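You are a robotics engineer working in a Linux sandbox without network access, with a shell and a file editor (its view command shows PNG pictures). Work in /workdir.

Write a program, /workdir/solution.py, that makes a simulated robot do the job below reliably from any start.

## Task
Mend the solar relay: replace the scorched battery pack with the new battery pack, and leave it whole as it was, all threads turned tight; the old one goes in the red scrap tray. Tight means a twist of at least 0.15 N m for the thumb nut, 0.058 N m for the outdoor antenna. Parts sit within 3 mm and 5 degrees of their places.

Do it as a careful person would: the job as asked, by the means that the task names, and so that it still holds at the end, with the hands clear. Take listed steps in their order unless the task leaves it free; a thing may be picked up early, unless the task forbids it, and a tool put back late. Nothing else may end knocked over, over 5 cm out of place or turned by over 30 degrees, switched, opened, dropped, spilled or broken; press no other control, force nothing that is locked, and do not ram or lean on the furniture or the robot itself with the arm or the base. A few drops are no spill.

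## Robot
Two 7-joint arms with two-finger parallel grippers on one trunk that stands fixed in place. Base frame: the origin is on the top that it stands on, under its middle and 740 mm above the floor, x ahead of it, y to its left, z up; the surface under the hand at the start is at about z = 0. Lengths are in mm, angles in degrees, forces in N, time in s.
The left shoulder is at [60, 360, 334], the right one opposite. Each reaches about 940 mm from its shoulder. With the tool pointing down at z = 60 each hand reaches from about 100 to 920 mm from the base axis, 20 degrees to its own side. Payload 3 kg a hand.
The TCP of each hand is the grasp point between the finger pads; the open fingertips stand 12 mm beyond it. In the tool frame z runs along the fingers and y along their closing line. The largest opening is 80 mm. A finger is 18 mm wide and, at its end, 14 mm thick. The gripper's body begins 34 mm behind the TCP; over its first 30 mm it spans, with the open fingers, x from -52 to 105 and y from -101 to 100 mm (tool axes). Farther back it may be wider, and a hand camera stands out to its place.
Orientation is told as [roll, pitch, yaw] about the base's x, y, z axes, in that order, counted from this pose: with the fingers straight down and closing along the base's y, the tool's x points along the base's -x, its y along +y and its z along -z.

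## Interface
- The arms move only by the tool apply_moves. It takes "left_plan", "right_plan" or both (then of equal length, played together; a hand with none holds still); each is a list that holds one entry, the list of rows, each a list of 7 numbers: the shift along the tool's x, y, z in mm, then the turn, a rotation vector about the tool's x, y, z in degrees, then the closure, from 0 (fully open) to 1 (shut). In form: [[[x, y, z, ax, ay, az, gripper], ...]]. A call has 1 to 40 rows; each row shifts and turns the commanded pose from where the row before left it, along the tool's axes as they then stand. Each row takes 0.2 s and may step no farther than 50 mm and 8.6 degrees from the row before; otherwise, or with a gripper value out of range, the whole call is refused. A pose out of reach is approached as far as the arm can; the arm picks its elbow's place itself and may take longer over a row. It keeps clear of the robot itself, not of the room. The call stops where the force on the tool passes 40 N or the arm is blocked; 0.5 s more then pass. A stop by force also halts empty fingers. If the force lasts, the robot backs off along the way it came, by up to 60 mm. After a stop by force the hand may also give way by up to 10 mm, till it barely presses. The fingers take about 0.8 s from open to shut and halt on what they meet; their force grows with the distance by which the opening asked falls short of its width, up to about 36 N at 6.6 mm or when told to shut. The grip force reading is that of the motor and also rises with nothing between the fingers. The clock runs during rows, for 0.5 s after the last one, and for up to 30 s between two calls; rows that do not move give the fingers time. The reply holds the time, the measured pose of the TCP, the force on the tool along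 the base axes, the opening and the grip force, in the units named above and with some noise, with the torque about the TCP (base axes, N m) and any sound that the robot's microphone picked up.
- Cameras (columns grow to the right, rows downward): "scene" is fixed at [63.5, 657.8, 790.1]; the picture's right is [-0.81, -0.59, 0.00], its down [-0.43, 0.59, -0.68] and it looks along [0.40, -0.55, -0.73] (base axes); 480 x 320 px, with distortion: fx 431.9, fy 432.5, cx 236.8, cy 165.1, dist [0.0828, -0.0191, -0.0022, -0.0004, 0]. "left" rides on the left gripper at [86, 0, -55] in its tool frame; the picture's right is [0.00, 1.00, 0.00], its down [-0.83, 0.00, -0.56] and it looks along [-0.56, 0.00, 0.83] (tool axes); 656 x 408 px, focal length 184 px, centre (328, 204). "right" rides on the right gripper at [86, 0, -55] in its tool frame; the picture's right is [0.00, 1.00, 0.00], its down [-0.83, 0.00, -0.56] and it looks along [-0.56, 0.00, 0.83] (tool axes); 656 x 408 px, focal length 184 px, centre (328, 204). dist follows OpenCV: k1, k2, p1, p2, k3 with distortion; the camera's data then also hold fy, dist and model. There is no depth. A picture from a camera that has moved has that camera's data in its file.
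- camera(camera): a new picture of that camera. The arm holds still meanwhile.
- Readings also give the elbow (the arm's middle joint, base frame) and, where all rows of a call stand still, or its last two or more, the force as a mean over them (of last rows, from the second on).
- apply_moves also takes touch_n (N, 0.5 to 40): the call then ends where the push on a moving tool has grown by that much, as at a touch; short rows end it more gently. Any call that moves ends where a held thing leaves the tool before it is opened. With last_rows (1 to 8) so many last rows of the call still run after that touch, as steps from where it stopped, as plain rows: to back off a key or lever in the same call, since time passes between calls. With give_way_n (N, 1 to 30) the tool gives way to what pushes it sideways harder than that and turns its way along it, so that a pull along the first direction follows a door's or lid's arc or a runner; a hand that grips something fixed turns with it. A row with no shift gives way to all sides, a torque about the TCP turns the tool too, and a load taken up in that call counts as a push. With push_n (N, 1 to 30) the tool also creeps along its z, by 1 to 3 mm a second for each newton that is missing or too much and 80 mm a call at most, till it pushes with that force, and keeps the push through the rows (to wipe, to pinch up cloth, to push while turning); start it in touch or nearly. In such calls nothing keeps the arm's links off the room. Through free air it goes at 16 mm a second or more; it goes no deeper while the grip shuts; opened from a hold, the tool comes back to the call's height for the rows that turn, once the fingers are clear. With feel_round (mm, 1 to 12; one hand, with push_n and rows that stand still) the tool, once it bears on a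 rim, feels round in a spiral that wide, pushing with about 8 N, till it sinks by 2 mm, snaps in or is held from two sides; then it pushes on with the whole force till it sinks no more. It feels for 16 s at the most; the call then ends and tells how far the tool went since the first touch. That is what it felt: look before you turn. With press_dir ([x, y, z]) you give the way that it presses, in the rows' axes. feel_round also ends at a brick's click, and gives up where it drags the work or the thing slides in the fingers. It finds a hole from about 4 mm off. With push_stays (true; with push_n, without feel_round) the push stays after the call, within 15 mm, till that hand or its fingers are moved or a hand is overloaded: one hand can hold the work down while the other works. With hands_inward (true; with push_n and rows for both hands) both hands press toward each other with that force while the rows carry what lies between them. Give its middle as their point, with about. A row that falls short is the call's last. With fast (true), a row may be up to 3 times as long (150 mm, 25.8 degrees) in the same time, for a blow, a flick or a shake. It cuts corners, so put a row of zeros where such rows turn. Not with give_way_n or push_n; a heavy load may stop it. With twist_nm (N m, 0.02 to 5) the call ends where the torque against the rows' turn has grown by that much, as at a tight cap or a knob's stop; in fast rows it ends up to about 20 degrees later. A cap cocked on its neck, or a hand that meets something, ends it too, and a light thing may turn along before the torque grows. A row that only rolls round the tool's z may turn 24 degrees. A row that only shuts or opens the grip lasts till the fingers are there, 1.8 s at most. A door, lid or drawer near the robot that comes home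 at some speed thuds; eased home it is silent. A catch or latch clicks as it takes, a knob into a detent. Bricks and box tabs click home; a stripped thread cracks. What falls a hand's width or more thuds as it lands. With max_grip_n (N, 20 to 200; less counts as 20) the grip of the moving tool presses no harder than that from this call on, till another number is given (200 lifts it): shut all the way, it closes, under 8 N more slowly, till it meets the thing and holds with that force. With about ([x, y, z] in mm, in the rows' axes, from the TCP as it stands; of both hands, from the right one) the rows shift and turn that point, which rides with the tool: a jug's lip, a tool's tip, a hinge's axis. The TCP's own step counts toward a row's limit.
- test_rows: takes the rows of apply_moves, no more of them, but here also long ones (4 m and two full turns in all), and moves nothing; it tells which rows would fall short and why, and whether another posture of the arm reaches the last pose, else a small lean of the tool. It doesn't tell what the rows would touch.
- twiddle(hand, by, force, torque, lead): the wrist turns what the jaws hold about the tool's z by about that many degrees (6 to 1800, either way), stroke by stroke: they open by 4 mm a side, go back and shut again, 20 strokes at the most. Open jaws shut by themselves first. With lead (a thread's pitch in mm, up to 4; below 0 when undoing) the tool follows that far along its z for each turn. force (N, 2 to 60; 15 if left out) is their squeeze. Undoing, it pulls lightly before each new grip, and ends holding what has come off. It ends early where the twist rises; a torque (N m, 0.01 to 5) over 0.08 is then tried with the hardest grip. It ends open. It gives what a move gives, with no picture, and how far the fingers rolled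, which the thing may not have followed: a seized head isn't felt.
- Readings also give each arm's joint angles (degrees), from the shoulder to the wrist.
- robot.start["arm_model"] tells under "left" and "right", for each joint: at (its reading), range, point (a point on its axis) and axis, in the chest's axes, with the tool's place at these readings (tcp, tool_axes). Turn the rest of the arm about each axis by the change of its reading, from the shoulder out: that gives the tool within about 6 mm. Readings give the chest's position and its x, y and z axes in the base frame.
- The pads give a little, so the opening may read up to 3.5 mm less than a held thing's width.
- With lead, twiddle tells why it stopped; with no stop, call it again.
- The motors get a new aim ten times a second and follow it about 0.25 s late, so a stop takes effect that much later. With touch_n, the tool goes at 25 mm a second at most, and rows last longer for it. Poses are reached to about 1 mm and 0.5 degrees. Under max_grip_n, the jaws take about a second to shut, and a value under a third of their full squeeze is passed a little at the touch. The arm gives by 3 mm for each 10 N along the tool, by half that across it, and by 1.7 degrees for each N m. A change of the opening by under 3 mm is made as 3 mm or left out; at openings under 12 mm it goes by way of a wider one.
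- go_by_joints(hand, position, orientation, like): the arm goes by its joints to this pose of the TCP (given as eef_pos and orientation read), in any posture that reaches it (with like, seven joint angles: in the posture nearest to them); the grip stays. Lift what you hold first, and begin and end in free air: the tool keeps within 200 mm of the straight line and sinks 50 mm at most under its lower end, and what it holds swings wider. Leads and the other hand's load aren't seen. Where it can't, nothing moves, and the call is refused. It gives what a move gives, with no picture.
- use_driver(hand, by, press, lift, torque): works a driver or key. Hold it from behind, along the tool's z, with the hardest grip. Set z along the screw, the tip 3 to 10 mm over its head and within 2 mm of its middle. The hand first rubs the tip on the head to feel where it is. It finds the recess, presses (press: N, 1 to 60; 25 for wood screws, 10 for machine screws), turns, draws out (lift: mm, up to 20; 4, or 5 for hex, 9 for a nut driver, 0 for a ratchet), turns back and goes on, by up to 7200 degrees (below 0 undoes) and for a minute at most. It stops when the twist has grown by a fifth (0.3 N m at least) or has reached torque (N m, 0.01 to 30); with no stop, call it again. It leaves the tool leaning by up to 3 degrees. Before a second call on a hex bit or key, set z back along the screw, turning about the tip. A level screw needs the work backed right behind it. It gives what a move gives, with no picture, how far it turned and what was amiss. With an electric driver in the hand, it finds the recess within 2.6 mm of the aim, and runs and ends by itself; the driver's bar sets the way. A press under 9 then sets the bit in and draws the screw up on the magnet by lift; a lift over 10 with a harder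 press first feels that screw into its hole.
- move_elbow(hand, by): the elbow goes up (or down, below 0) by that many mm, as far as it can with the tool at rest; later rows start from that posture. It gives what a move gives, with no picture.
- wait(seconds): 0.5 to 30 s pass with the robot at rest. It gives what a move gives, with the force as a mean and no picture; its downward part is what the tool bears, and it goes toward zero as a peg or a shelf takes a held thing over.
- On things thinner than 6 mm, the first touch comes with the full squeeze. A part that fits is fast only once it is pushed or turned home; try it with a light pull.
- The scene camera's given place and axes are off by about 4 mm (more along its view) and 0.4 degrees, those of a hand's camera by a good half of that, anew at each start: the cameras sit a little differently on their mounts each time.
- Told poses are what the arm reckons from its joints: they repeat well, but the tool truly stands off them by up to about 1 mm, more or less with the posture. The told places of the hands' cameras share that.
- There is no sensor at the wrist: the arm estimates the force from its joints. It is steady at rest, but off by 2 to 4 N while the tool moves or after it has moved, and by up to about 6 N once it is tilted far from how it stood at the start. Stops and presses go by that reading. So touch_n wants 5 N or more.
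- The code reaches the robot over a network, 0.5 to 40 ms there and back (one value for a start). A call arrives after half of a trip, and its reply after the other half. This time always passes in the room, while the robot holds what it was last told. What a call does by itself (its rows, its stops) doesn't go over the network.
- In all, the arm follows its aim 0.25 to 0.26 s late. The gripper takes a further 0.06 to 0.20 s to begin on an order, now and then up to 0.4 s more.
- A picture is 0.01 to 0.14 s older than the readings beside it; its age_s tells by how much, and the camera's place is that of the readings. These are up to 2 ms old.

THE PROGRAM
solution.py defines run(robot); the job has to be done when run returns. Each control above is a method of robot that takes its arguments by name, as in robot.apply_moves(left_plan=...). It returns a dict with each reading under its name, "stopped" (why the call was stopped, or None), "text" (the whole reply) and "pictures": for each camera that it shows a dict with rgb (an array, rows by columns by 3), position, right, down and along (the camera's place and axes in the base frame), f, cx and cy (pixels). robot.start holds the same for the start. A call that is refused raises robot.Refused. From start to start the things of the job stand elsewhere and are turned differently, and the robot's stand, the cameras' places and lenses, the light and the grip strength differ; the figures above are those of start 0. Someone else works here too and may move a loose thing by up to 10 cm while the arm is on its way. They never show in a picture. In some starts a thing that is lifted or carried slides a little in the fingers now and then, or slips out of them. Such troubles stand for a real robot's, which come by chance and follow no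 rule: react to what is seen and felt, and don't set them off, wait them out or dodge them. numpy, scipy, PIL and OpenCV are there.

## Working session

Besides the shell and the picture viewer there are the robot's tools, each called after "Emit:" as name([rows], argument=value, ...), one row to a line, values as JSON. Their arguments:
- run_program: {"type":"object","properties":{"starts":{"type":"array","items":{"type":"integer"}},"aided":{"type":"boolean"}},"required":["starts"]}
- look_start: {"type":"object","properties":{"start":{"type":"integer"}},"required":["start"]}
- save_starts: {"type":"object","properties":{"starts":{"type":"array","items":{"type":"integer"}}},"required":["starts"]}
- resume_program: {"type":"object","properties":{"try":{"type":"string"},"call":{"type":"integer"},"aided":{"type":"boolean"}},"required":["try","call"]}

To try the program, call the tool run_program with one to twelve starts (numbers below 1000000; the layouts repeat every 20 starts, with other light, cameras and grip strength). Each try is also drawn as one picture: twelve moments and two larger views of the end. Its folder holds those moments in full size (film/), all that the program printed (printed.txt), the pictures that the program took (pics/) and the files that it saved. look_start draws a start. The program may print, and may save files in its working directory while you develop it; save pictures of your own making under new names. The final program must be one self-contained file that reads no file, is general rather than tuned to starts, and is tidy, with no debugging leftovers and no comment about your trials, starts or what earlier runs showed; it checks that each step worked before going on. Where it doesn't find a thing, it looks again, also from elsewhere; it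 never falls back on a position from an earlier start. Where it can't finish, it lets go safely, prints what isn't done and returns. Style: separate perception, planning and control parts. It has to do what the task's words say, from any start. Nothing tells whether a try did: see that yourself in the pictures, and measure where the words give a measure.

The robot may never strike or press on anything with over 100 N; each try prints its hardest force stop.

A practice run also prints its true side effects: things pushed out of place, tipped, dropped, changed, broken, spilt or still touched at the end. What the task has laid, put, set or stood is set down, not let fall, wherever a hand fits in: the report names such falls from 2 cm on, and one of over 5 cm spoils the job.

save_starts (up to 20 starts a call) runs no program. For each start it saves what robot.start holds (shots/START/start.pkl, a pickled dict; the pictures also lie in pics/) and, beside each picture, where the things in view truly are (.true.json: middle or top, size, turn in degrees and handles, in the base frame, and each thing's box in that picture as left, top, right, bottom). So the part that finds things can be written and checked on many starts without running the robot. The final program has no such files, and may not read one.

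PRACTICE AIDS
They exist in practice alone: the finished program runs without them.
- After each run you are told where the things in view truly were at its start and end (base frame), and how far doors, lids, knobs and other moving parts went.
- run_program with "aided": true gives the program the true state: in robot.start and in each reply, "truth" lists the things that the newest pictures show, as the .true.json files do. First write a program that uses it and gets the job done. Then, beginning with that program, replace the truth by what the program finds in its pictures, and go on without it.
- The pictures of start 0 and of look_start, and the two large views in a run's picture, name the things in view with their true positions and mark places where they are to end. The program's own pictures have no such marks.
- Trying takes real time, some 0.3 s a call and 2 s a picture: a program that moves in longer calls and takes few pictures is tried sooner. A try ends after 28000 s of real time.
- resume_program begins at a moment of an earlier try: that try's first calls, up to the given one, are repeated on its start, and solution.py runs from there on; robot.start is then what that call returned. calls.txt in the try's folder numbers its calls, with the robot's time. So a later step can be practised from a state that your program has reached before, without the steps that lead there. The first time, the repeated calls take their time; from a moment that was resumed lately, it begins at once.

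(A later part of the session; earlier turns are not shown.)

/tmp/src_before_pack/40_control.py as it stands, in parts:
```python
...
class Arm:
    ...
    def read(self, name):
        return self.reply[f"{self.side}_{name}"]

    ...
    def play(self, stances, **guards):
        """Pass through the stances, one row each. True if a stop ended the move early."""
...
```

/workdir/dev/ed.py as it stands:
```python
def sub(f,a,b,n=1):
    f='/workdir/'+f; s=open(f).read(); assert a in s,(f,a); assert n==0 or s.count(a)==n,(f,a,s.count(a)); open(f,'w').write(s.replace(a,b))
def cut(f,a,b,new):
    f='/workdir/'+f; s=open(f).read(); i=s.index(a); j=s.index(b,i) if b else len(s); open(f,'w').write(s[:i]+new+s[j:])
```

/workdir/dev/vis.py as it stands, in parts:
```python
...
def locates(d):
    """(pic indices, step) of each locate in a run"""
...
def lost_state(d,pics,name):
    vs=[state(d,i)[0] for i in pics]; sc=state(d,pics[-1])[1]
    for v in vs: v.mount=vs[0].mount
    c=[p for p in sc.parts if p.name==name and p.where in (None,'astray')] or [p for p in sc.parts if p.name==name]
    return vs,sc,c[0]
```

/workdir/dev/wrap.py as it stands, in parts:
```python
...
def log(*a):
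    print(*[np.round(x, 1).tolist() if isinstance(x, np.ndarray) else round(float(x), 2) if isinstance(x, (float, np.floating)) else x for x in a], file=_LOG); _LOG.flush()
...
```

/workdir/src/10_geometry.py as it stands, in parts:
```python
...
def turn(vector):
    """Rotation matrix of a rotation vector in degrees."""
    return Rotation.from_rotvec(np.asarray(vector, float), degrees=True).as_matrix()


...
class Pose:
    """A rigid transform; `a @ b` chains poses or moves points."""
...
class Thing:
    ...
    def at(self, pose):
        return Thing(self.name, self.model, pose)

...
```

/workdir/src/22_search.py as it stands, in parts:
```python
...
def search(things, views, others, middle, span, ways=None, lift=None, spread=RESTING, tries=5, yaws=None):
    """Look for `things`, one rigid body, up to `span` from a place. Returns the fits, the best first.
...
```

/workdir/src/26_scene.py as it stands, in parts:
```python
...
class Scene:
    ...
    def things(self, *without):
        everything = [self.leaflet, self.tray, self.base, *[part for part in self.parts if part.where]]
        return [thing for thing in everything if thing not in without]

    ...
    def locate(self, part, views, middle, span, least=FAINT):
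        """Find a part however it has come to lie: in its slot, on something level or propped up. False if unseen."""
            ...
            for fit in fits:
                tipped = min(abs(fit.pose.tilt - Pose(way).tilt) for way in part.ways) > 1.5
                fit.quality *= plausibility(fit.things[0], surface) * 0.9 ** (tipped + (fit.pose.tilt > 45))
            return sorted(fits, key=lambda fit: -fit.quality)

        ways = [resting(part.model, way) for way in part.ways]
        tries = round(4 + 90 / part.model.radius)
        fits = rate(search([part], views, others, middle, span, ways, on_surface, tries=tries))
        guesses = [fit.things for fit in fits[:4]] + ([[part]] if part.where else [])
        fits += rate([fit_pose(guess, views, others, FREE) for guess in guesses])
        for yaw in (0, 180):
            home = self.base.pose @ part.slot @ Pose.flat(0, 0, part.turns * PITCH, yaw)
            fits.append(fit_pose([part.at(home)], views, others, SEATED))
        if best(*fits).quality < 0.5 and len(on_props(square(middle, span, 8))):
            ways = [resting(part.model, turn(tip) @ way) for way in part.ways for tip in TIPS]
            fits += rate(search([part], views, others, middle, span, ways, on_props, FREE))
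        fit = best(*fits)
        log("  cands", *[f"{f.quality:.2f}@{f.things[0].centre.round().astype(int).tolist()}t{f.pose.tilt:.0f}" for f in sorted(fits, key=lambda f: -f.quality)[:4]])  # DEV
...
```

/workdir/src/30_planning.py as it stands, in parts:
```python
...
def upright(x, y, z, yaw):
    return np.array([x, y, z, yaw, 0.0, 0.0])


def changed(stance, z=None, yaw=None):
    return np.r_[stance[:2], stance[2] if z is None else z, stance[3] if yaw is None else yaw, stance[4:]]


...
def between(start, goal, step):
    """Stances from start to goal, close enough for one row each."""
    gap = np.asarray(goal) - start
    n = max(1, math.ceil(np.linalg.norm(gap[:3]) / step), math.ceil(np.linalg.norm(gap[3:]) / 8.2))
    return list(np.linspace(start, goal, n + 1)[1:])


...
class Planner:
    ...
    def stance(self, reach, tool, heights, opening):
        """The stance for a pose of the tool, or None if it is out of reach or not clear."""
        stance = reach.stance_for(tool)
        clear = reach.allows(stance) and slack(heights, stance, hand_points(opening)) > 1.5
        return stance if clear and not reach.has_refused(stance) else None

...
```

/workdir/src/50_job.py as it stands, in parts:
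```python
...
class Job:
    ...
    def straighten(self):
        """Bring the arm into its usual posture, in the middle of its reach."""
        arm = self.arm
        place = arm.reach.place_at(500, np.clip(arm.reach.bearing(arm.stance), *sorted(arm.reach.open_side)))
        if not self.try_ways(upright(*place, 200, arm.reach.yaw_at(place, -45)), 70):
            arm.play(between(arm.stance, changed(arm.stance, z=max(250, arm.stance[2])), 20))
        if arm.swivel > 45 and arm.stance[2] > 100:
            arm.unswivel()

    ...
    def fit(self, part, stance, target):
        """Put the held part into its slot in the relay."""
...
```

```bash
cd /workdir; awk '/^===== 16/{p=1} p' runs/068_start471/log.txt | grep -v "gap\|follow\|pic " | cut -c1-230 | sed -n 18,75p
```

```text
#536 ap r 769.2 363.8 59.4 210.5 | -0.2 0.0 99.1 F -0.2 0.2 -1.2 T 0.01 w 32.2 J 28 -42 stops so far: 1, the hardest at 40 N
#538 test 
#539 ap r 772.9 364.2 59.6 209.4 | 0.1 0.1 -21.1 F -0.4 0.2 -0.7 T 0.2 w 32.2 J 22 77 stops so far: 1, the hardest at 40 N
  cands 0.69@[357, -31, 8]t180 0.63@[357, -31, 7]t178 0.60@[358, -31, 8]t0 0.54@[357, -31, 5]t7
   locate thumb nut q 0.69 e 0.86 n 108 moved [-5.5, -90.3, -90.8] 5.0 tilt 180.0 ERR [0.2, -0.2, -0.0] - tilt 180
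  settled astray [357.2, -31.2, 16.0] 180.0
#541 test 
#542 ap r 776.3 356.1 -32.2 107.3 | 0.1 0.2 -26.9 F -0.7 -0.5 -0.1 T 0.23 w 32.2 J 18 79 stops so far: 1, the hardest at 40 N
#544 test 
#545 ap r 780.5 356.2 -31.7 97.8 | 0.1 0.1 93.0 F -0.3 0.0 -0.3 T 0.22 w 32.2 J 25 -36 stops so far: 1, the hardest at 40 N
#547 test 
#548 ap r 784.7 356.2 -31.9 106.8 | -0.1 0.0 -147.2 F 0.1 0.3 0.2 T 0.3 w 32.2 J 35 -154 stops so far: 1, the hardest at 40 N
  cands 0.67@[357, -31, 8]t179 0.67@[357, -31, 8]t179 0.67@[357, -31, 8]t180 0.65@[357, -31, 8]t180
   locate thumb nut q 0.67 e 0.85 n 150 moved [-0.4, 0.1, -0.3] -4.9 tilt 179.4 ERR [-0.2, -0.3, -0.3] - tilt 180
  settled astray [356.8, -31.3, 16.0] 180.0
  plan pick astray True [362.3, -36.8, 16.5, -45.1, -0.0, 48.0] 363.0 24.4
#550 test 
#551 ap r 797.5 386.1 -60.4 46.0 | -0.2 48.2 -45.1 F 2.6 -2.7 2.7 T 0.22 w 29.1 J 17 27 stops so far: 1, the hardest at 40 N
#553 ap r 798.4 385.9 -60.3 46.2 | -0.1 48.1 -45.1 F 2.6 -2.7 2.7 T 0.21 w 29.1 J 17 27 stops so far: 1, the hardest at 40 N
#554 ap r 800.9 361.6 -37.3 17.2 | -0.1 48.1 -45.1 F 3.0 -3.9 3.4 T 0.22 w 29.1 J 19 25 touch=7 stops so far: 1, the hardest at 40 N
#555 ap r 802.0 361.6 -37.3 17.2 | -0.1 48.2 -45.1 F 2.75 -3.38 3.27 T 0.24 w 23.2 J 19 25 stops so far: 1, the hardest at 40 N
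#556 ap r 803.5 361.8 -36.7 41.7 | -0.1 48.2 -45.1 F 2.3 -2.6 0.9 T 0.13 w 23.2 J 20 27 stops so far: 1, the hardest at 40 N
  plan put table [247.3, -119.3, 23.6, -45.0, -0.0, -30.0] 102.0
#557 test 
#558 ap r 808.7 246.6 -119.1 48.9 | 0.2 -30.2 -45.3 F 0.7 2.2 -2.1 T 0.03 w 23.2 J -64 117 stops so far: 1, the hardest at 40 N
  weak held thumb nut 0.15 0.29
   held thumb nut q 0.15 e 0.29 n 100 moved [-0.0, 0.1, 0.3] -0.0 tilt 101.8 ERR [-0.7, 0.3, -0.2] - tilt 102
   in hand [4.8, -0.0, 6.2] [0.1, 0.1, -132.0]
#560 ap r 809.7 246.9 -119.1 48.7 | 0.1 -30.2 -45.2 F 0.6 2.1 -2.1 T 0.05 w 23.2 J -64 116 stops so far: 1, the hardest at 40 N
#561 ap r 812.3 247.3 -118.7 22.9 | 0.2 -30.1 -45.3 F -0.6 2.1 -0.9 T 0.22 w 23.2 J -53 102 touch=5 stops so far: 1, the hardest at 40 N stopped in row 10 (right hand): TOUCH
   touch True -0.67
#562 ap r 813.2 247.4 -118.9 22.9 | 0.2 -30.2 -45.2 F -0.58 1.54 -1.57 T 0.21 w 32.2 J -53 102 stops so far: 1, the hardest at 40 N
#563 ap r 814.5 231.1 -103.2 62.0 | 0.2 -30.1 -45.2 F -0.3 1.6 -2.3 T -0.05 w 32.2 J -68 106 stops so far: 1, the hardest at 40 N
  settled astray [245.8, -117.7, 12.9] 90.0
  plan pick astray True [258.9, -131.3, 19.1, -45.8, -0.0, 54.0] 263.0 24.4
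#565 mo r 817.2 231.2 -103.1 62.0 | 0.2 -30.2 -45.3 F -0.2 1.5 -2.2 T -0.03 w 32.2 J -69 114 by=200 right hand out of reach, approached as far as the arm can: row 1 stops so far: 1, the hardest at 40 N
#566 test right hand would fall short: row 2 (row 2: joint 1, 7 at its end (1 is at the shoulder); short by 36.0 mm and 0.0 degrees; another posture of the arm reaches the last pose)
#567 test right hand would fall short: row 2, 3, 5 (row 2: joint 1, 7 at its end (1 is at the shoulder); short by 36.0 mm and 0.0 degrees; another posture of the arm reaches the last pose)
#568 test right hand would fall short: row 2 (row 2: joint 1, 7 at its end (1 is at the shoulder); short by 36.0 mm and 0.0 degrees; another posture of the arm reaches the last pose)
#569 test right hand would fall short: row 2 (row 2: joint 1, 7 at its end (1 is at the shoulder); short by 36.0 mm and 0.0 degrees; another posture of the arm reaches the last pose)
#570 test right hand would fall short: row 2 (row 2: joint 1, 7 at its end (1 is at the shoulder); short by 36.0 mm and 0.0 degrees; another posture of the arm reaches the last pose)
   way refused
#571 mo r 818.2 231.3 -103.2 61.9 | 0.2 -30.2 -45.2 F -0.1 1.3 -2.3 T -0.05 w 32.2 J -69 119 by=200 right hand out of reach, approached as far as the arm can: row 1 stops so far: 1, the hardest at 40 N
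#572 test right hand would fall short: row 2 (row 2: joint 1, 7 at its end (1 is at the shoulder); short by 36.0 mm and 0.0 degrees; another posture of the arm reaches the last pose)
#573 test right hand would fall short: row 2, 3, 4, 7, 9, 10, 11, 12, 13, 14, 15, 16, 17, 18, 19, 20, 22, 23, 24, 25, 26, 27 (row 2: joint 1, 7 at its end (1 is at the shoulder); short by 36.0 mm and 0.0 degrees; another posture o
#574 test right hand would fall short: row 2 (row 2: joint 1, 7 at its end (1 is at the shoulder); short by 36.0 mm and 0.0 degrees; another posture of the arm reaches the last pose)
#575 test right hand would fall short: row 2 (row 2: joint 1, 7 at its end (1 is at the shoulder); short by 36.0 mm and 0.0 degrees; another posture of the arm reaches the last pose)
#576 test right hand would fall short: row 2 (row 2: joint 1, 7 at its end (1 is at the shoulder); short by 36.0 mm and 0.0 degrees; another posture of the arm reaches the last pose)
#577 ap r 819.2 232.0 -102.9 93.8 | 0.2 -30.0 -45.3 F -0.7 1.1 -3.1 T 0.07 w 35.3 J -86 119 right hand out of reach, approached as far as the arm can: row 2 (row 2: joint 1, 7 at its end (1 is at the shoulder); short by 6.0 mm and
#578 mo r 820.0 232.1 -103.1 93.5 | 0.2 -30.2 -45.2 F -0.9 1.4 -3.2 T 0.05 w 35.3 J -85 119 by=200 right hand out of reach, approached as far as the arm can: row 1 stops so far: 1, the hardest at 40 N
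#579 test right hand would fall short: row 1 (row 1: joint 1, 7 at its end (1 is at the shoulder); short by 36.0 mm and 0.0 degrees; another posture of the arm reaches the last pose)
#580 test right hand would fall short: row 1, 2, 4 (row 1: joint 1, 7 at its end (1 is at the shoulder); short by 36.0 mm and 0.0 degrees; another posture of the arm reaches the last pose)
#581 test right hand would fall short: row 1 (row 1: joint 1, 7 at its end (1 is at the shoulder); short by 36.0 mm and 0.0 degrees; another posture of the arm reaches the last pose)
#582 test right hand would fall short: row 1 (row 1: joint 1, 7 at its end (1 is at the shoulder); short by 36.0 mm and 0.0 degrees; another posture of the arm reaches the last pose)
#583 test right hand would fall short: row 1 (row 1: joint 1, 7 at its end (1 is at the shoulder); short by 36.0 mm and 0.0 degrees; another posture of the arm reaches the last pose)
RETRY the arm finds no way
  plan pick astray True [257.0, -129.2, 19.2, -45.8, -0.0, 42.0] 251.0 24.4
#584 mo r 822.5 232.1 -103.1 93.5 | 0.2 -30.2 -45.2 F -0.8 1.3 -3.1 T 0.05 w 35.3 J -85 119 by=200 right hand out of reach, approached as far as the arm can: row 1 stops so far: 1, the hardest at 40 N
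```

```bash
cd /workdir; grep -n -m1 -B14 -A8 "hardest" runs/068_start471/log.txt | grep -v "gap\|pic " | cut -c1-260; echo; awk '/^===== 11/{p=1} p' runs/068_start464/log.txt | grep -v "gap\|follow\|pic \|^#" | cut -c1-200; grep -n "settled" runs/068_start464/log.txt | head -12
```

```text
441-#276 ap r 433.1 248.5 -44.0 14.9 | 0.0 0.1 116.6 F -0.9 -0.4 -0.4 T 0.16 w 42.0 J 10 -24 touch=7
443-   follow board q 0.89 e 0.98 n 100 moved [-0.1, 0.1, 0.0] -0.0 tilt 0.0 ERR [-0.3, 0.0, 0.0] -0.4 tilt 0
444-#278 ap r 434.3 248.5 -43.9 15.0 | 0.0 0.1 116.6 F -0.85 -0.41 -0.38 T 0.17 w 23.0 J 10 -24
445-  plan put table [236.0, -60.0, 15.3, 120.0, -0.0, 0.0] 0.0
446-#279 test 
447-#280 ap r 436.2 236.2 -59.9 40.0 | 0.0 0.1 120.1 F 0.0 0.3 -0.2 T 0.24 w 23.0 J 18 -31
450-   held board q 0.9 e 0.95 n 100 moved [-0.2, 0.7, 0.4] 0.0 tilt 0.0 ERR [0.0, 0.8, 0.1] 0.1 tilt 0
451-   in hand [-0.7, -0.2, 14.9] [180.0, 0.1, 0.2]
452-#282 ap r 437.2 236.2 -59.9 40.0 | 0.0 0.1 120.1 F 0.0 0.2 -0.2 T 0.23 w 23.0 J 18 -31
454:#283 ap r 439.6 236.1 -60.9 14.8 | 0.0 0.1 120.1 F -0.2 0.2 0.0 T 0.25 w 23.0 J 8 -22 touch=5 stops so far: 1, the hardest at 40 N stopped in row 10 (right hand): the force on the tool passed its limit at 40 N (the readings are from after the stop); the co
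455-   touch True -0.11
456-#284 ap r 440.5 236.1 -60.9 14.7 | 0.0 0.1 120.1 F -0.11 0.28 -0.3 T 0.24 w 31.1 J 8 -22 stops so far: 1, the hardest at 40 N
457-#285 ap r 441.8 236.0 -60.5 59.8 | 0.0 0.1 120.1 F -1.1 0.4 -0.8 T 0.17 w 31.1 J 30 -39 stops so far: 1, the hardest at 40 N
460-   follow board q 0.91 e 0.99 n 100 moved [0.2, -0.4, 0.0] 0.2 tilt 0.0 ERR [0.2, -0.4, 0.0] 0.2 tilt 0
461-  settled table [236.2, -60.4, 0.0] 0.0
462-===== 6 sleeve table call 286 t 442

===== 11 clamp relay call 308 t 470
  plan pick table True [300.3, 325.6, 17.3, 40.0, -0.0, 0.0] 0 13.0
  plan put relay [175.6, 68.1, 47.3, 60.8, -0.0, 0.0] 0.0
DROP clamp from [226.2, 184.2, 115.3]
LOST clamp 
  weak sleeve 0.03
  cands 0.63@[226, 185, 12]t175 0.63@[226, 185, 12]t175 0.62@[226, 185, 12]t175 0.52@[226, 186, 8]t180
   locate clamp q 0.63 e 0.85 n 150 moved [25.2, 58.2, -78.3] 0.0 tilt 175.1 ERR [0.9, -0.5, -11.3] 0.1 tilt 1
  settled astray [225.6, 185.1, 19.1] 175.13
  cands 0.54@[225, 185, 12]t177 0.54@[225, 185, 12]t177 0.54@[225, 185, 12]t178 0.42@[233, 195, 22]t1
   locate clamp q 0.54 e 0.74 n 150 moved [-0.3, -0.1, -0.1] -0.1 tilt 177.2 ERR [0.4, -0.4, -11.5] 0.0 tilt 1
  settled astray [225.3, 184.9, 19.0] 177.22
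  cands 0.26@[184, 160, 13]t90 0.26@[182, 161, 9]t132 0.25@[69, 273, 8]t90 0.25@[70, 273, 8]t90
   locate sleeve q 0.26 e 0.56 n 150 moved [-74.3, -48.9, 12.6] 10.1 tilt 90.3 ERR [-68.0, -51.8, 5.5] - tilt 0
  settled astray [190.2, 157.0, 12.5] 89.72
  cands 0.18@[165, 137, 7]t89 0.17@[182, 154, 17]t0 0.17@[182, 154, 17]t0 0.17@[181, 155, 18]t90
   locate sleeve q 0.18 e 0.53 n 125 moved [-28.3, -26.5, -5.8] -6.3 tilt 89.4 ERR [-70.6, 132.6, -0.3] - tilt 0
  weak sleeve 0.12
  cands 0.54@[226, 185, 12]t178 0.54@[226, 185, 12]t178 0.54@[226, 185, 12]t178 0.54@[226, 185, 12]t178
   locate clamp q 0.54 e 0.73 n 150 moved [0.2, -0.1, 0.1] 0.3 tilt 177.9 ERR [0.6, -0.4, -11.4] 0.1 tilt 1
  settled astray [225.5, 184.8, 19.1] 177.89
  cands 0.56@[225, 185, 11]t177 0.56@[225, 185, 11]t177 0.56@[225, 185, 11]t177 0.39@[233, 195, 22]t1
   locate clamp q 0.56 e 0.75 n 150 moved [-0.4, 0.2, -0.4] -0.7 tilt 177.5 ERR [0.3, -0.3, -11.7] -0.0 tilt 1
  settled astray [225.1, 185.0, 18.8] 177.48
  cands 0.29@[185, 162, 18]t90 0.28@[174, -9, 15]t15 0.28@[182, 161, 10]t45 0.28@[182, 161, 10]t45
   locate sleeve q 0.29 e 0.49 n 150 moved [-72.5, -45.9, 18.0] -24.1 tilt 90.0 ERR [-66.9, -50.0, 11.0] - tilt 0
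  settled astray [179.6, 166.4, 18.0] 90.0
  cands 0.25@[179, 158, 8]t136 0.17@[180, 156, 19]t86 0.17@[180, 156, 18]t90 0.16@[180, 159, 7]t25
   locate sleeve q 0.25 e 0.62 n 150 moved [4.5, -7.4, -4.5] -21.9 tilt 136.3 ERR [-56.7, 154.2, 1.4] - tilt 0
TROUBLE there is no way to grip the clamp
94:  settled table [395.5, 307.8, 0.0] 0.0
166:  settled table [300.5, 35.8, 0.0] 0.0
239:  settled table [268.5, -45.0, 0.0] 0.0
271:  settled table [348.2, -203.7, 0.0] 0.0
310:  settled studs [174.9, 69.0, 48.1] 0.69
325:  settled studs [174.8, 69.0, 47.8] 0.12
356:  settled table [396.3, 52.0, 0.0] 0.0
388:  settled table [252.1, 212.3, 0.0] 0.0
420:  settled table [236.4, 3.6, 0.0] 0.0
452:  settled table [300.3, 325.6, 0.0] 0.0
485:  settled tray [511.9, -96.8, 4.0] 0.0
564:  settled astray [225.6, 185.1, 19.1] 175.13
```

View /workdir/runs/068_start464/film.png

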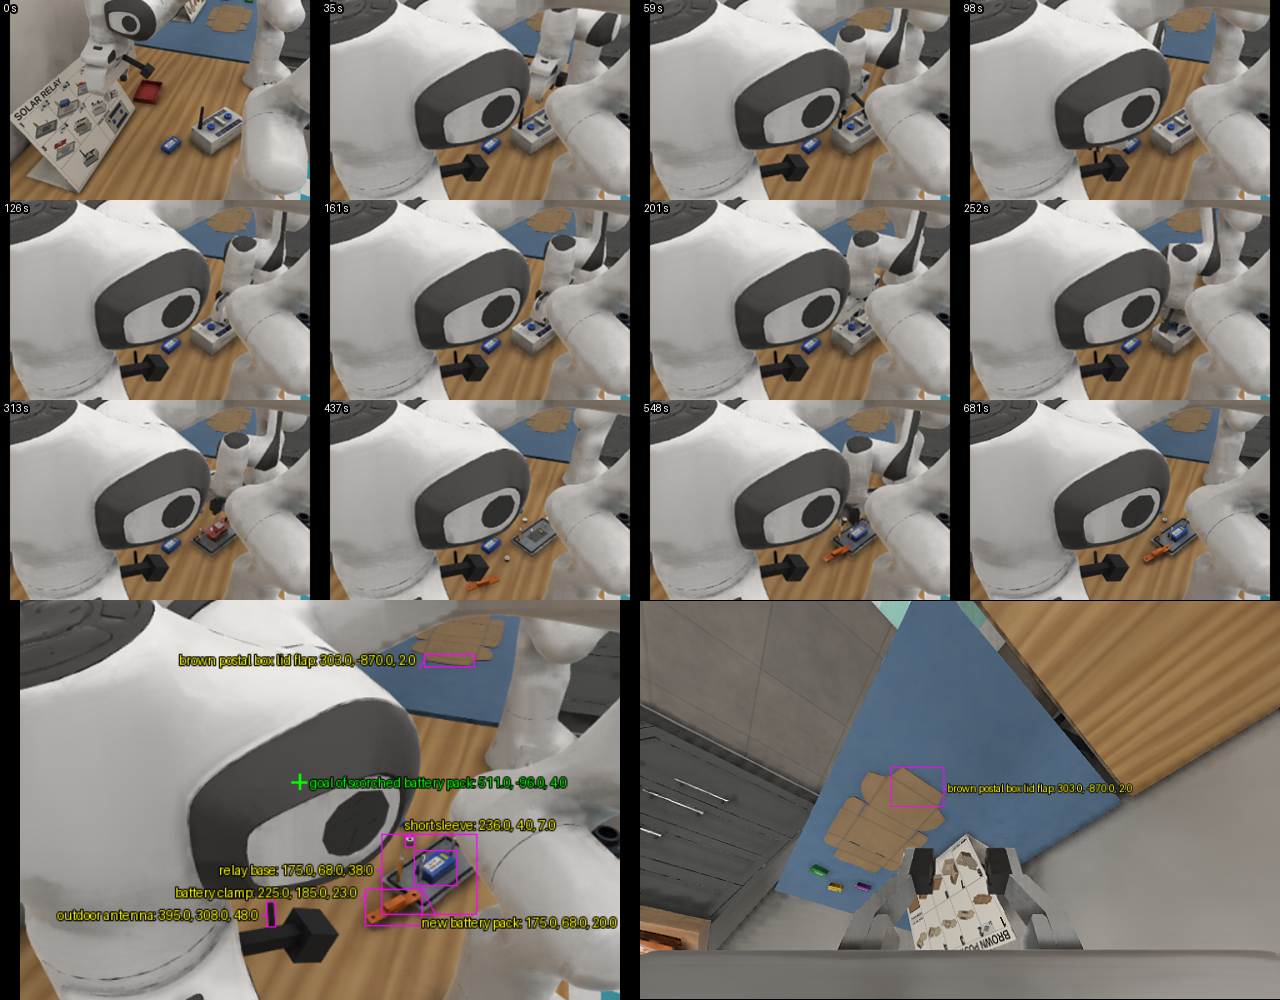

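```bash
cd /workdir; cat src/22_search.py | sed -n 95,167p; cat dev/stuck.py | head -50; cat dev/resume.py
```

```text
    return np.c_[grid, np.zeros(len(grid))]


def climb(probe, place, yaw, step, views, masks):
    """From a place and yaw, go uphill in the quick score by fine steps. Returns the score and the pose."""
    for _ in range(4):
        close = place + np.mgrid[-2:3, -2:3, :1].reshape(3, -1).T * step / 3
        scores = {turned: quick_scores(probe, close, turned, views, masks) for turned in yaw + np.arange(-6, 7, 3)}
        yaw = max(scores, key=lambda turned: scores[turned].max())
        before, place = place, close[scores[yaw].argmax()]
        if np.abs(place - before).max() < step / 2:
            break
    return scores[yaw].max(), Pose.flat(*place, yaw)


def turned_round(things):
    """A body turned by half a turn about the upright through its first thing."""
    axis = Pose.flat(*things[0].centre[:2])
    return [thing.at(axis @ Pose.flat(0, 0, 0, 180) @ axis.inverse() @ thing.pose) for thing in things]


def shaken(fit, views, others):
    """Fit again from all round a poor fit: where edges run side by side, a fit can stick some mm off."""
    while 0.1 < fit.quality < 0.65:
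        starts = [[thing.at(thing.pose.shifted(*step)) for thing in fit.things] for step in ring(9, 0, n=8)]
        other = best(*[fit_pose(start, views, others) for start in starts])
        if other.quality < 1.1 * fit.quality:
            break
        fit = other
    return fit


def search(things, views, others, middle, span, ways=None, lift=None, spread=RESTING, tries=5, yaws=None):
    """Look for `things`, one rigid body, up to `span` from a place. Returns the fits, the best first.

    ways: poses in which it may lie, if not as now. lift: raises places on the table to where it may rest.
    yaws: those that it may have, 10 degrees apart, if not all.
    """
    model = things[0].model
    step = max(3.5, model.radius / 10)
    grid = lift(square(middle, span, step)) if lift else square(middle, span, step)
    masks = [usable_pixels(view, others, model.colour) for view in views]
    blurred = [cv2.blur(view.fit[model.colour] * mask, (5, 5)) for view, mask in zip(views, masks)]
    guesses, effort = [], max(45000, 270000 // len(ways or [None]))
    for lying in ways or [Pose.flat(0, 0, things[0].pose.t[2])]:
        body = [t.at(lying @ things[0].pose.inverse() @ t.pose) for t in things]
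        probe = probes(body)
        main = probe[0][(probe[2] == model.colour) & (probe[3] > 0)][:12]
        axis = np.r_[0, 0, main[:, 2].mean()]
        spots = grid[:, None] + axis + (main - axis) * np.linspace(0.1, 0.9, len(main))[:, None]
        hits = sum(look_up(view, layer, spots).mean(1) for view, layer in zip(views, blurred))
        share = hits / (0.3 + sum(look_up(view, mask, spots).mean(1) for view, mask in zip(views, masks)))
        period = model.period if abs(lying.R[2, 2]) > 0.99 else 360
        turns = np.arange(0, max(1, period), 10) if yaws is None or not period else yaws
        likely = np.argsort(-share)[:effort // len(turns)]
        places = grid[likely[share[likely] > 0.12]]
        if not len(places):
            continue
        scores = np.array([quick_scores(probe, places, yaw, views, masks) for yaw in turns])
        for rank in range(tries):
            i, j = np.unravel_index(scores.argmax(), scores.shape)
            score, place = climb(probe, places[j], turns[i], step, views, masks)
            guesses.append((score * (1 if rank else 1.2), [t.at(place @ t.pose) for t in body]))
            near = np.linalg.norm(places - places[j], axis=1) < min(0.6 * model.radius, 3 * step + 2 * rank * step)
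            scores[np.ix_(np.abs(wrap(turns - turns[i], 10 * len(turns))) < 45, near)] = -1
    guesses.sort(key=lambda guess: -guess[0])
    fits = [fit_pose(body, views, others, spread, reaches=(6, 4, 3, 2))
            for score, body in guesses[:tries + 3 * len(ways or ())] if score > 0.45 * guesses[0][0] > 0]
    if fits and yaws is None and model.period == 360:
        fits.append(fit_pose(turned_round(best(*fits).things), views, others, spread, reaches=(6, 4, 3, 2)))
    return sorted(fits, key=lambda fit: -fit.quality)


exec(open('/workdir/dev/vis.py').read())
import re
def log(*a): pass
def report(*a): pass
def stuck(d):
    """job, part, goal at the end of a run that found no grip (cached)"""
    steps=sorted(int(os.path.basename(f)[4:-4]) for f in glob.glob(d+'/step*.pkl')); s=steps[-1]; j=step(d,s); sc=j.scene
    for a in j.arms: a.reach=Reach(a.side)
    for p,q in zip(sc.parts,relay_parts()): p.__dict__.update({k:v for k,v in q.__dict__.items() if k not in('pose','where')})
    name=re.findall(r'TROUBLE there is no way to grip the (.*)',open(d+'/log.txt').read())[0]
    pics=locates(d)[-1][0]; vs,sc2,part2=lost_state(d,pics,name); k=[0,1,2,3,4,5,6,7,8,9,7,6,5,4,3,2,1,0][s-1]; k=k if sc2.parts[k].name==name else sc2.parts.index(part2)
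    sc.base.pose,sc.tray.pose=sc2.base.pose,sc2.tray.pose
    for p,q in zip(sc.parts,sc2.parts): p.pose,p.where=q.pose,q.where
    part=sc.parts[k]
    if os.path.exists(d+'/stuck.pkl'): R,t,part.where=pickle.load(open(d+'/stuck.pkl','rb')); part.pose=Pose(R,t)
    else: sc.locate(part,vs,part.centre,40); pickle.dump((part.pose.R,part.pose.t,part.where),open(d+'/stuck.pkl','wb'))
    return j,part,'table' if s<9 else 'tray' if s==9 else 'relay'
def why(d):
    j,part,goal=stuck(d); return explain(d,j,part,goal)
def explain(d,j,part,goal):
    pl=j.planner(part,goal); sc=j.scene; t0=time.time(); c=pl.pick(j.arm.stance)
    s=f'{d} {part.name} {part.where} c {part.centre.round()} inbase {(sc.base.pose.inverse()@part.centre).round()} t {time.time()-t0:.0f} '
    if c: return s+f'OK {c[1].round()} cost {c[2].cost} land {pl.landing(c[2])[1]:.0f}'
    t0=time.time(); sh=pl.shove(j.arm.stance); s+=f'SHOVE {sh and np.round(sh[1:]).tolist()} t {time.time()-t0:.0f} '
    cloud,h=pl.shapes(); near=[t for t in sc.things(part,sc.leaflet) if np.linalg.norm(t.centre-part.centre)<170]; flat=list(pl.approaches(part.pose,part.upright_grips(False)+part.leaning_grips))
    free=[x for x in flat if misses(x[0],x[1].opening,cloud) and pl.is_safe(x[1])]
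    al=[(r,r.stance_for(t),g) for t,g in free for r in (pl.main,pl.helper) if r.allows(r.stance_for(t))]
    sl=sorted(slack(h,s_,hand_points(g.opening)) for r,s_,g in al)
    return s+f'flat {len(flat)} free {len(free)} allowed {len(al)} slack {np.round(sl[-1:])} dead {len(pl.dead_ends)} near '+','.join(f'{t.name}{np.linalg.norm(t.centre-part.centre):.0f}' for t in near if t.name!='relay' and getattr(t,"where","")!='relay')
if __name__=='__main__':
    from multiprocessing import Pool
    with Pool(2) as p:
        for r in p.imap(why,sys.argv[1:]): print(r)
import sys,pickle,subprocess
r=pickle.load(open(f'{sys.argv[1]}/step{sys.argv[2]}.pkl','rb'))
subprocess.run(['./build.sh','dev']); s=open('solution.py').read().replace('RESUME = None',f'RESUME = {r!r}'); open('solution.py','w').write(s); print('call',r[1])
```

```bash
cd /workdir; python3 - <<'E'
exec(open('dev/ed.py').read())
sub('src/22_search.py','''def shaken(''','''def turned_over(thing):
    """A thing with its main solid where it is, but the other side up."""
    middle = thing.model.solids[0].corners.mean(0)
    return thing.at(thing.pose @ Pose(turn([180, 0, 0]), 2 * middle * (0, 1, 1)))


def shaken(''')
sub('src/26_scene.py','''        guesses = [fit.things for fit in fits[:4]] + ([[part]] if part.where else [])
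''','''        guesses = [fit.things for fit in fits[:4]] + [[turned_over(fit.things[0])] for fit in fits[:1]]
        guesses += [[part]] if part.where else []
''')
sub('src/50_job.py','''            arm.play(between(arm.stance, changed(arm.stance, z=max(250, arm.stance[2])), 20))
''','''            x, y, z, yaw = arm.stance[:4]
            arm.play(between(arm.stance, upright(x, y, max(250, z), yaw), 20))
''')
E
./build.sh dev; cat dev/vis.py; sed -n '/^def plausibility/,/^$/p' src/2*.py
```

```text
2463 solution.py
import json,glob,sys,os
import numpy as np, cv2
G=globals()
for f in sorted(glob.glob('/workdir/src/*.py')): exec(open(f).read(),G)
def log(*a): print(*a)
def report(tag,name,fit,thing): print(tag,name,f'q{fit.quality:.2f} e{fit.edges:.2f} a{fit.area:.2f} n{fit.count}',fit.pose.t-thing.pose.t,round(fit.pose.tilt,1))
def load(path,mount,w,tcp=None):
    p=json.load(open(path[:-4]+'.json')); p['rgb']=cv2.imread(path)[...,::-1]
    R=np.column_stack([p['right'],p['down'],p['along']]); v=View(p,mount,tcp if tcp is not None else (Pose(R,p['position'])@CAMERA_IN_TOOL.inverse()).t,w); v.name=os.path.basename(path); return v
def draw(v,things,others=(),s=3,pad=15,crop=True,hand=False):
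    im=cv2.resize((np.clip(v.image,0,1)*255).astype(np.uint8),None,fx=s,fy=s,interpolation=cv2.INTER_CUBIC)
    pts,pix,nr,col=outline(v,things,others)
    if hand:
        g=np.mgrid[0:656:3,0:408:3].reshape(2,-1).T.astype(float); c=v.cast(g,[])[1]
        for q in g[c==HAND]: cv2.circle(im,tuple(((q+.5)*s).astype(int)),1,(255,0,255),-1)
    if len(pix):
        off,conf=trace(v,pix,nr,col,2.5)
        for q,o,c in zip(pix,off,conf):
            cv2.circle(im,tuple(np.rint(((q+.5)*s-.5)*16).astype(int)),18,(0,255,0) if abs(o)<.9 and c>.25 else (255,0,255) if c>.25 else (0,255,255),-1,cv2.LINE_AA,4)
    if crop:
        c=np.clip(v.project(np.vstack([t.pose@t.model.corners for t in things])),0,v.size-1)
        lo=np.maximum(c.min(0)-pad,0).astype(int)*s; hi=(c.max(0)+pad).astype(int)*s
        im=im[lo[1]:hi[1],lo[0]:hi[0]]
    return np.ascontiguousarray(im[::-1,::-1])
def sheet(ims,out='/workdir/pics/m.png',W=1400,H=None):
    if H: ims=[cv2.resize(i,None,fx=min(H/i.shape[0],W/i.shape[1]),fy=min(H/i.shape[0],W/i.shape[1]),interpolation=cv2.INTER_AREA) for i in ims]
    x=y=h=0; pl=[]
    for i in ims:
        if x+i.shape[1]>W and x: x=0; y+=h; h=0
        pl.append((x,y)); x+=i.shape[1]+3; h=max(h,i.shape[0]+3)
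    S=np.zeros((y+h,max(a+i.shape[1] for (a,b),i in zip(pl,ims)),3),np.uint8)
    for (a,b),i in zip(pl,ims): S[b:b+i.shape[0],a:a+i.shape[1]]=i
    cv2.imwrite(out,S[...,::-1])
def ortho(v,pose,z,lx,ly,s=6):
    X,Y=np.meshgrid(np.arange(-lx*s/2,lx*s/2)/s,-np.arange(-ly*s/2,ly*s/2)/s)
    px=v.project(pose@np.stack([X,Y,np.full(X.shape,z)],-1)).astype(np.float32)
    im=(np.clip(cv2.remap(v.image,px,None,cv2.INTER_CUBIC),0,1)*255).astype(np.uint8)
    for k in range(-int(lx/20)*10,int(lx/2)+1,10):
        for j in range(-int(ly/20)*10,int(ly/2)+1,10): cv2.circle(im,(int(lx*s/2+k*s),int(ly*s/2-j*s)),3 if k==0 or j==0 else 1,(0,255,0),-1)
    return im

import pickle,time
np.set_printoptions(precision=1,suppress=True)
F=Pose.flat
def runviews(d,mounts=None):
    mounts=mounts or {'left':Mount(),'right':Mount()}
    P=pickle.load(open(d+'/pics.pkl','rb')); fs=sorted(f for f in glob.glob(d+'/pics/*.png') if not os.path.basename(f).startswith('000'))
    vs=[]
    for p,f in zip(P,fs):
        v=load(f,mounts[p['side']],p['w'],p['pos']); v.truth=p['truth']; v.side=p['side']; v.n=p['n']; vs.append(v)
    return vs
def state(d,i):
    """view i of a run with the believed scene before it was used"""
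    P=pickle.load(open(d+'/pics.pkl','rb')); fs=sorted(f for f in glob.glob(d+'/pics/*.png') if not os.path.basename(f).startswith('000'))
    fs.sort(key=lambda f:int(os.path.basename(f).split('_')[0])); fs=fs[-len(P):]; p=P[i]; m=Mount(); m.error=Pose(*p['mount']); m.known=True
    v=load(fs[i],m,p['w'],p['pos']); v.truth=p['truth']; sc=Scene()
    sc.base.pose=Pose(*p['base']); sc.tray.pose=Pose(*p['tray']); sc.leaflet=p['leaflet'] and Thing('leaflet',LEAFLET,Pose(*p['leaflet']))
    for q,(w,R,t) in zip(sc.parts,p['parts']): q.where=w; q.pose=Pose(R,t)
    return v,sc
def held_views(d):
    P=pickle.load(open(d+'/pics.pkl','rb'))
    return [(i,[w for w,_,_ in p['parts']].index('hand')) for i,p in enumerate(P) if 'parts' in p and 'hand' in [w for w,_,_ in p['parts']]]
import io,zlib,base64
class _Un(pickle.Unpickler):
    def persistent_load(s,k): return G.get(k)
def step(d,i):
    j=Job.__new__(Job); j.__dict__.update(_Un(io.BytesIO(zlib.decompress(base64.b64decode(pickle.load(open(f'{d}/step{i}.pkl','rb'))[2])))).load()); j.scene.around=surroundings(j.scene.wood); j.scene.missed=[]; j.scene.cover=j.scene.parts[3]; return j
def locates(d):
    """(pic indices, step) of each locate in a run"""
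    import re
    out=[]; pics=[]; step=0
    for l in open(d+'/log.txt'):
        if l.startswith('====='): step=int(l.split()[1])
        m=re.match(r'#\d+ pic (\d+)',l)
        if m: pics.append(int(m[1]))
        if re.match(r'LOST|RETRY|DROP|  settled|   locate ',l) and not l.startswith('   locate '): pics=[]
        if l.startswith('   locate '): out.append((pics[-3:],step,l.split(' q ')[0][10:])); pics=[]
    return out
def lost_state(d,pics,name):
    vs=[state(d,i)[0] for i in pics]; sc=state(d,pics[-1])[1]
    for v in vs: v.mount=vs[0].mount
    c=[p for p in sc.parts if p.name==name and p.where in (None,'astray')] or [p for p in sc.parts if p.name==name]
    return vs,sc,c[0]
def plausibility(thing, surface):
    """How likely a thing lies as it does on a raster of heights: it is neither sunk in nor left to fall."""
    points = thing.pose @ thing.model.skin
    sunk = (points[:, 2] < cell_values(-grown(-surface, 4), points) - 3).mean()
    feet = points[points[:, 2] < cell_values(grown(surface, 4), points) + 2.5] - thing.centre
    borne = len(feet) > 0 and (feet @ ring(1, 0).T).max(0).min() > -2
    return (1 if borne else 0.75) * (1 - sunk) ** 2
```

```bash
cd /workdir; python3 - <<'E'
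exec(open('dev/vis.py').read())
d='runs/068_start464'
for pics,s,name in locates(d):
    if s==11 and name=='clamp':
        vs,sc,part=lost_state(d,pics,name); 
        sc.locate(part,vs,np.array([226,185,0]),60)
E
```

```text
  cands 0.68@[226, 185, 22]t2 0.63@[226, 185, 12]t175 0.62@[226, 185, 12]t175 0.52@[226, 186, 8]t180
locate clamp q0.68 e0.83 a0.92 n150 [ 25.4  58.  -82.5] 2.2
  settled astray [225.7 184.8  14.9] 2.206660793958641
  cands 0.69@[225, 185, 22]t2 0.54@[225, 185, 12]t177 0.54@[225, 185, 12]t177 0.54@[225, 185, 12]t177
locate clamp q0.69 e0.82 a0.94 n150 [-0.2 -0.3 -4.2] 1.7
  settled astray [225.4 184.7  14.9] 1.748265038890124
  cands 0.62@[226, 185, 22]t2 0.55@[226, 185, 12]t178 0.54@[226, 185, 12]t178 0.54@[226, 185, 12]t178
locate clamp q0.62 e0.75 a0.92 n150 [ 0.4 -0.2 -4.3] 1.8
  settled astray [225.7 184.7  14.7] 1.776466660108813
  cands 0.57@[225, 185, 11]t177 0.56@[225, 185, 11]t177 0.56@[225, 185, 11]t178 0.40@[233, 195, 22]t1
locate clamp q0.57 e0.76 a0.93 n150 [-0.4  0.2 -0.3] 177.4
  settled astray [225.1 185.   18.8] 177.36717824387347
```

```bash
cd /workdir; python3 - <<'E'
exec(open('dev/ed.py').read())
sub('src/26_scene.py','for fit in fits[:1]]','for fit in fits[:2]]')
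import glob,collections,re
c=collections.Counter(); n=0; tilts=collections.defaultdict(list)
for f in sorted(glob.glob('runs/*/log.txt')):
    L=open(f).read().split('\n')
    if not any(l.startswith('===== 9') for l in L): continue
    n+=1
    for i,l in enumerate(L):
        if l.startswith('LOST') and not L[i-1].startswith('DROP'):
            name=re.sub(r' (a part|the).*','',l[5:]).strip(); c[name]+=1
            s=next((x for x in L[i:] if 'settled' in x),''); tilts[name].append(s.split()[-1][:4] if s else '?')
print(n,c); print(dict(tilts))
c=collections.defaultdict(list)
for f in sorted(glob.glob('runs/*/log.txt')):
    L=open(f).read().split('\n')
    for i,l in enumerate(L):
        if l.startswith('DROP'):
            name=l[5:].split(' from')[0]
            s=next((x for x in L[i:] if 'locate '+name in x),''); m=re.search(r'tilt (\d+)$',s); c[name].append(int(m[1]) if m else -1)
for k,v in c.items(): print(k,len(v),sorted(x for x in v if x>45))
E
```

```text
163 Counter({'new pack': 16, 'cover': 10, 'old pack': 6, 'thumb nut': 3, 'sleeve': 2, 'board': 1})
{'cover': ['0.08', '0.13', '0.0', '0.0', '0.13', '0.0', '0.0', '0.0', '30.9', '0.0'], 'new pack': ['10.1', '8.19', '0.0', '0.0', '8.16', '0.0', '0.0', '7.62', '0.0', '0.0', '26.4', '180.', '0.0', '0.0', '180.', '0.0'], 'sleeve': ['0.0', '0.0'], 'thumb nut': ['0.49', '0.0', '0.82'], 'old pack': ['0.51', '0.49', '5.16', '89.6', '95.6', '10.2'], 'board': ['0.42']}
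thumb nut 32 [90, 90, 180, 180, 180, 180, 180]
board 25 [170, 180, 180]
antenna 22 [92, 92, 92, 92, 92, 92]
old pack 32 [90, 90, 180]
sleeve 18 [90, 90, 90, 90, 90, 90]
cover 59 [46, 90, 90, 90, 145, 180]
clamp 19 [105, 105, 105, 180]
new pack 30 [76, 90, 174, 180, 180]
```

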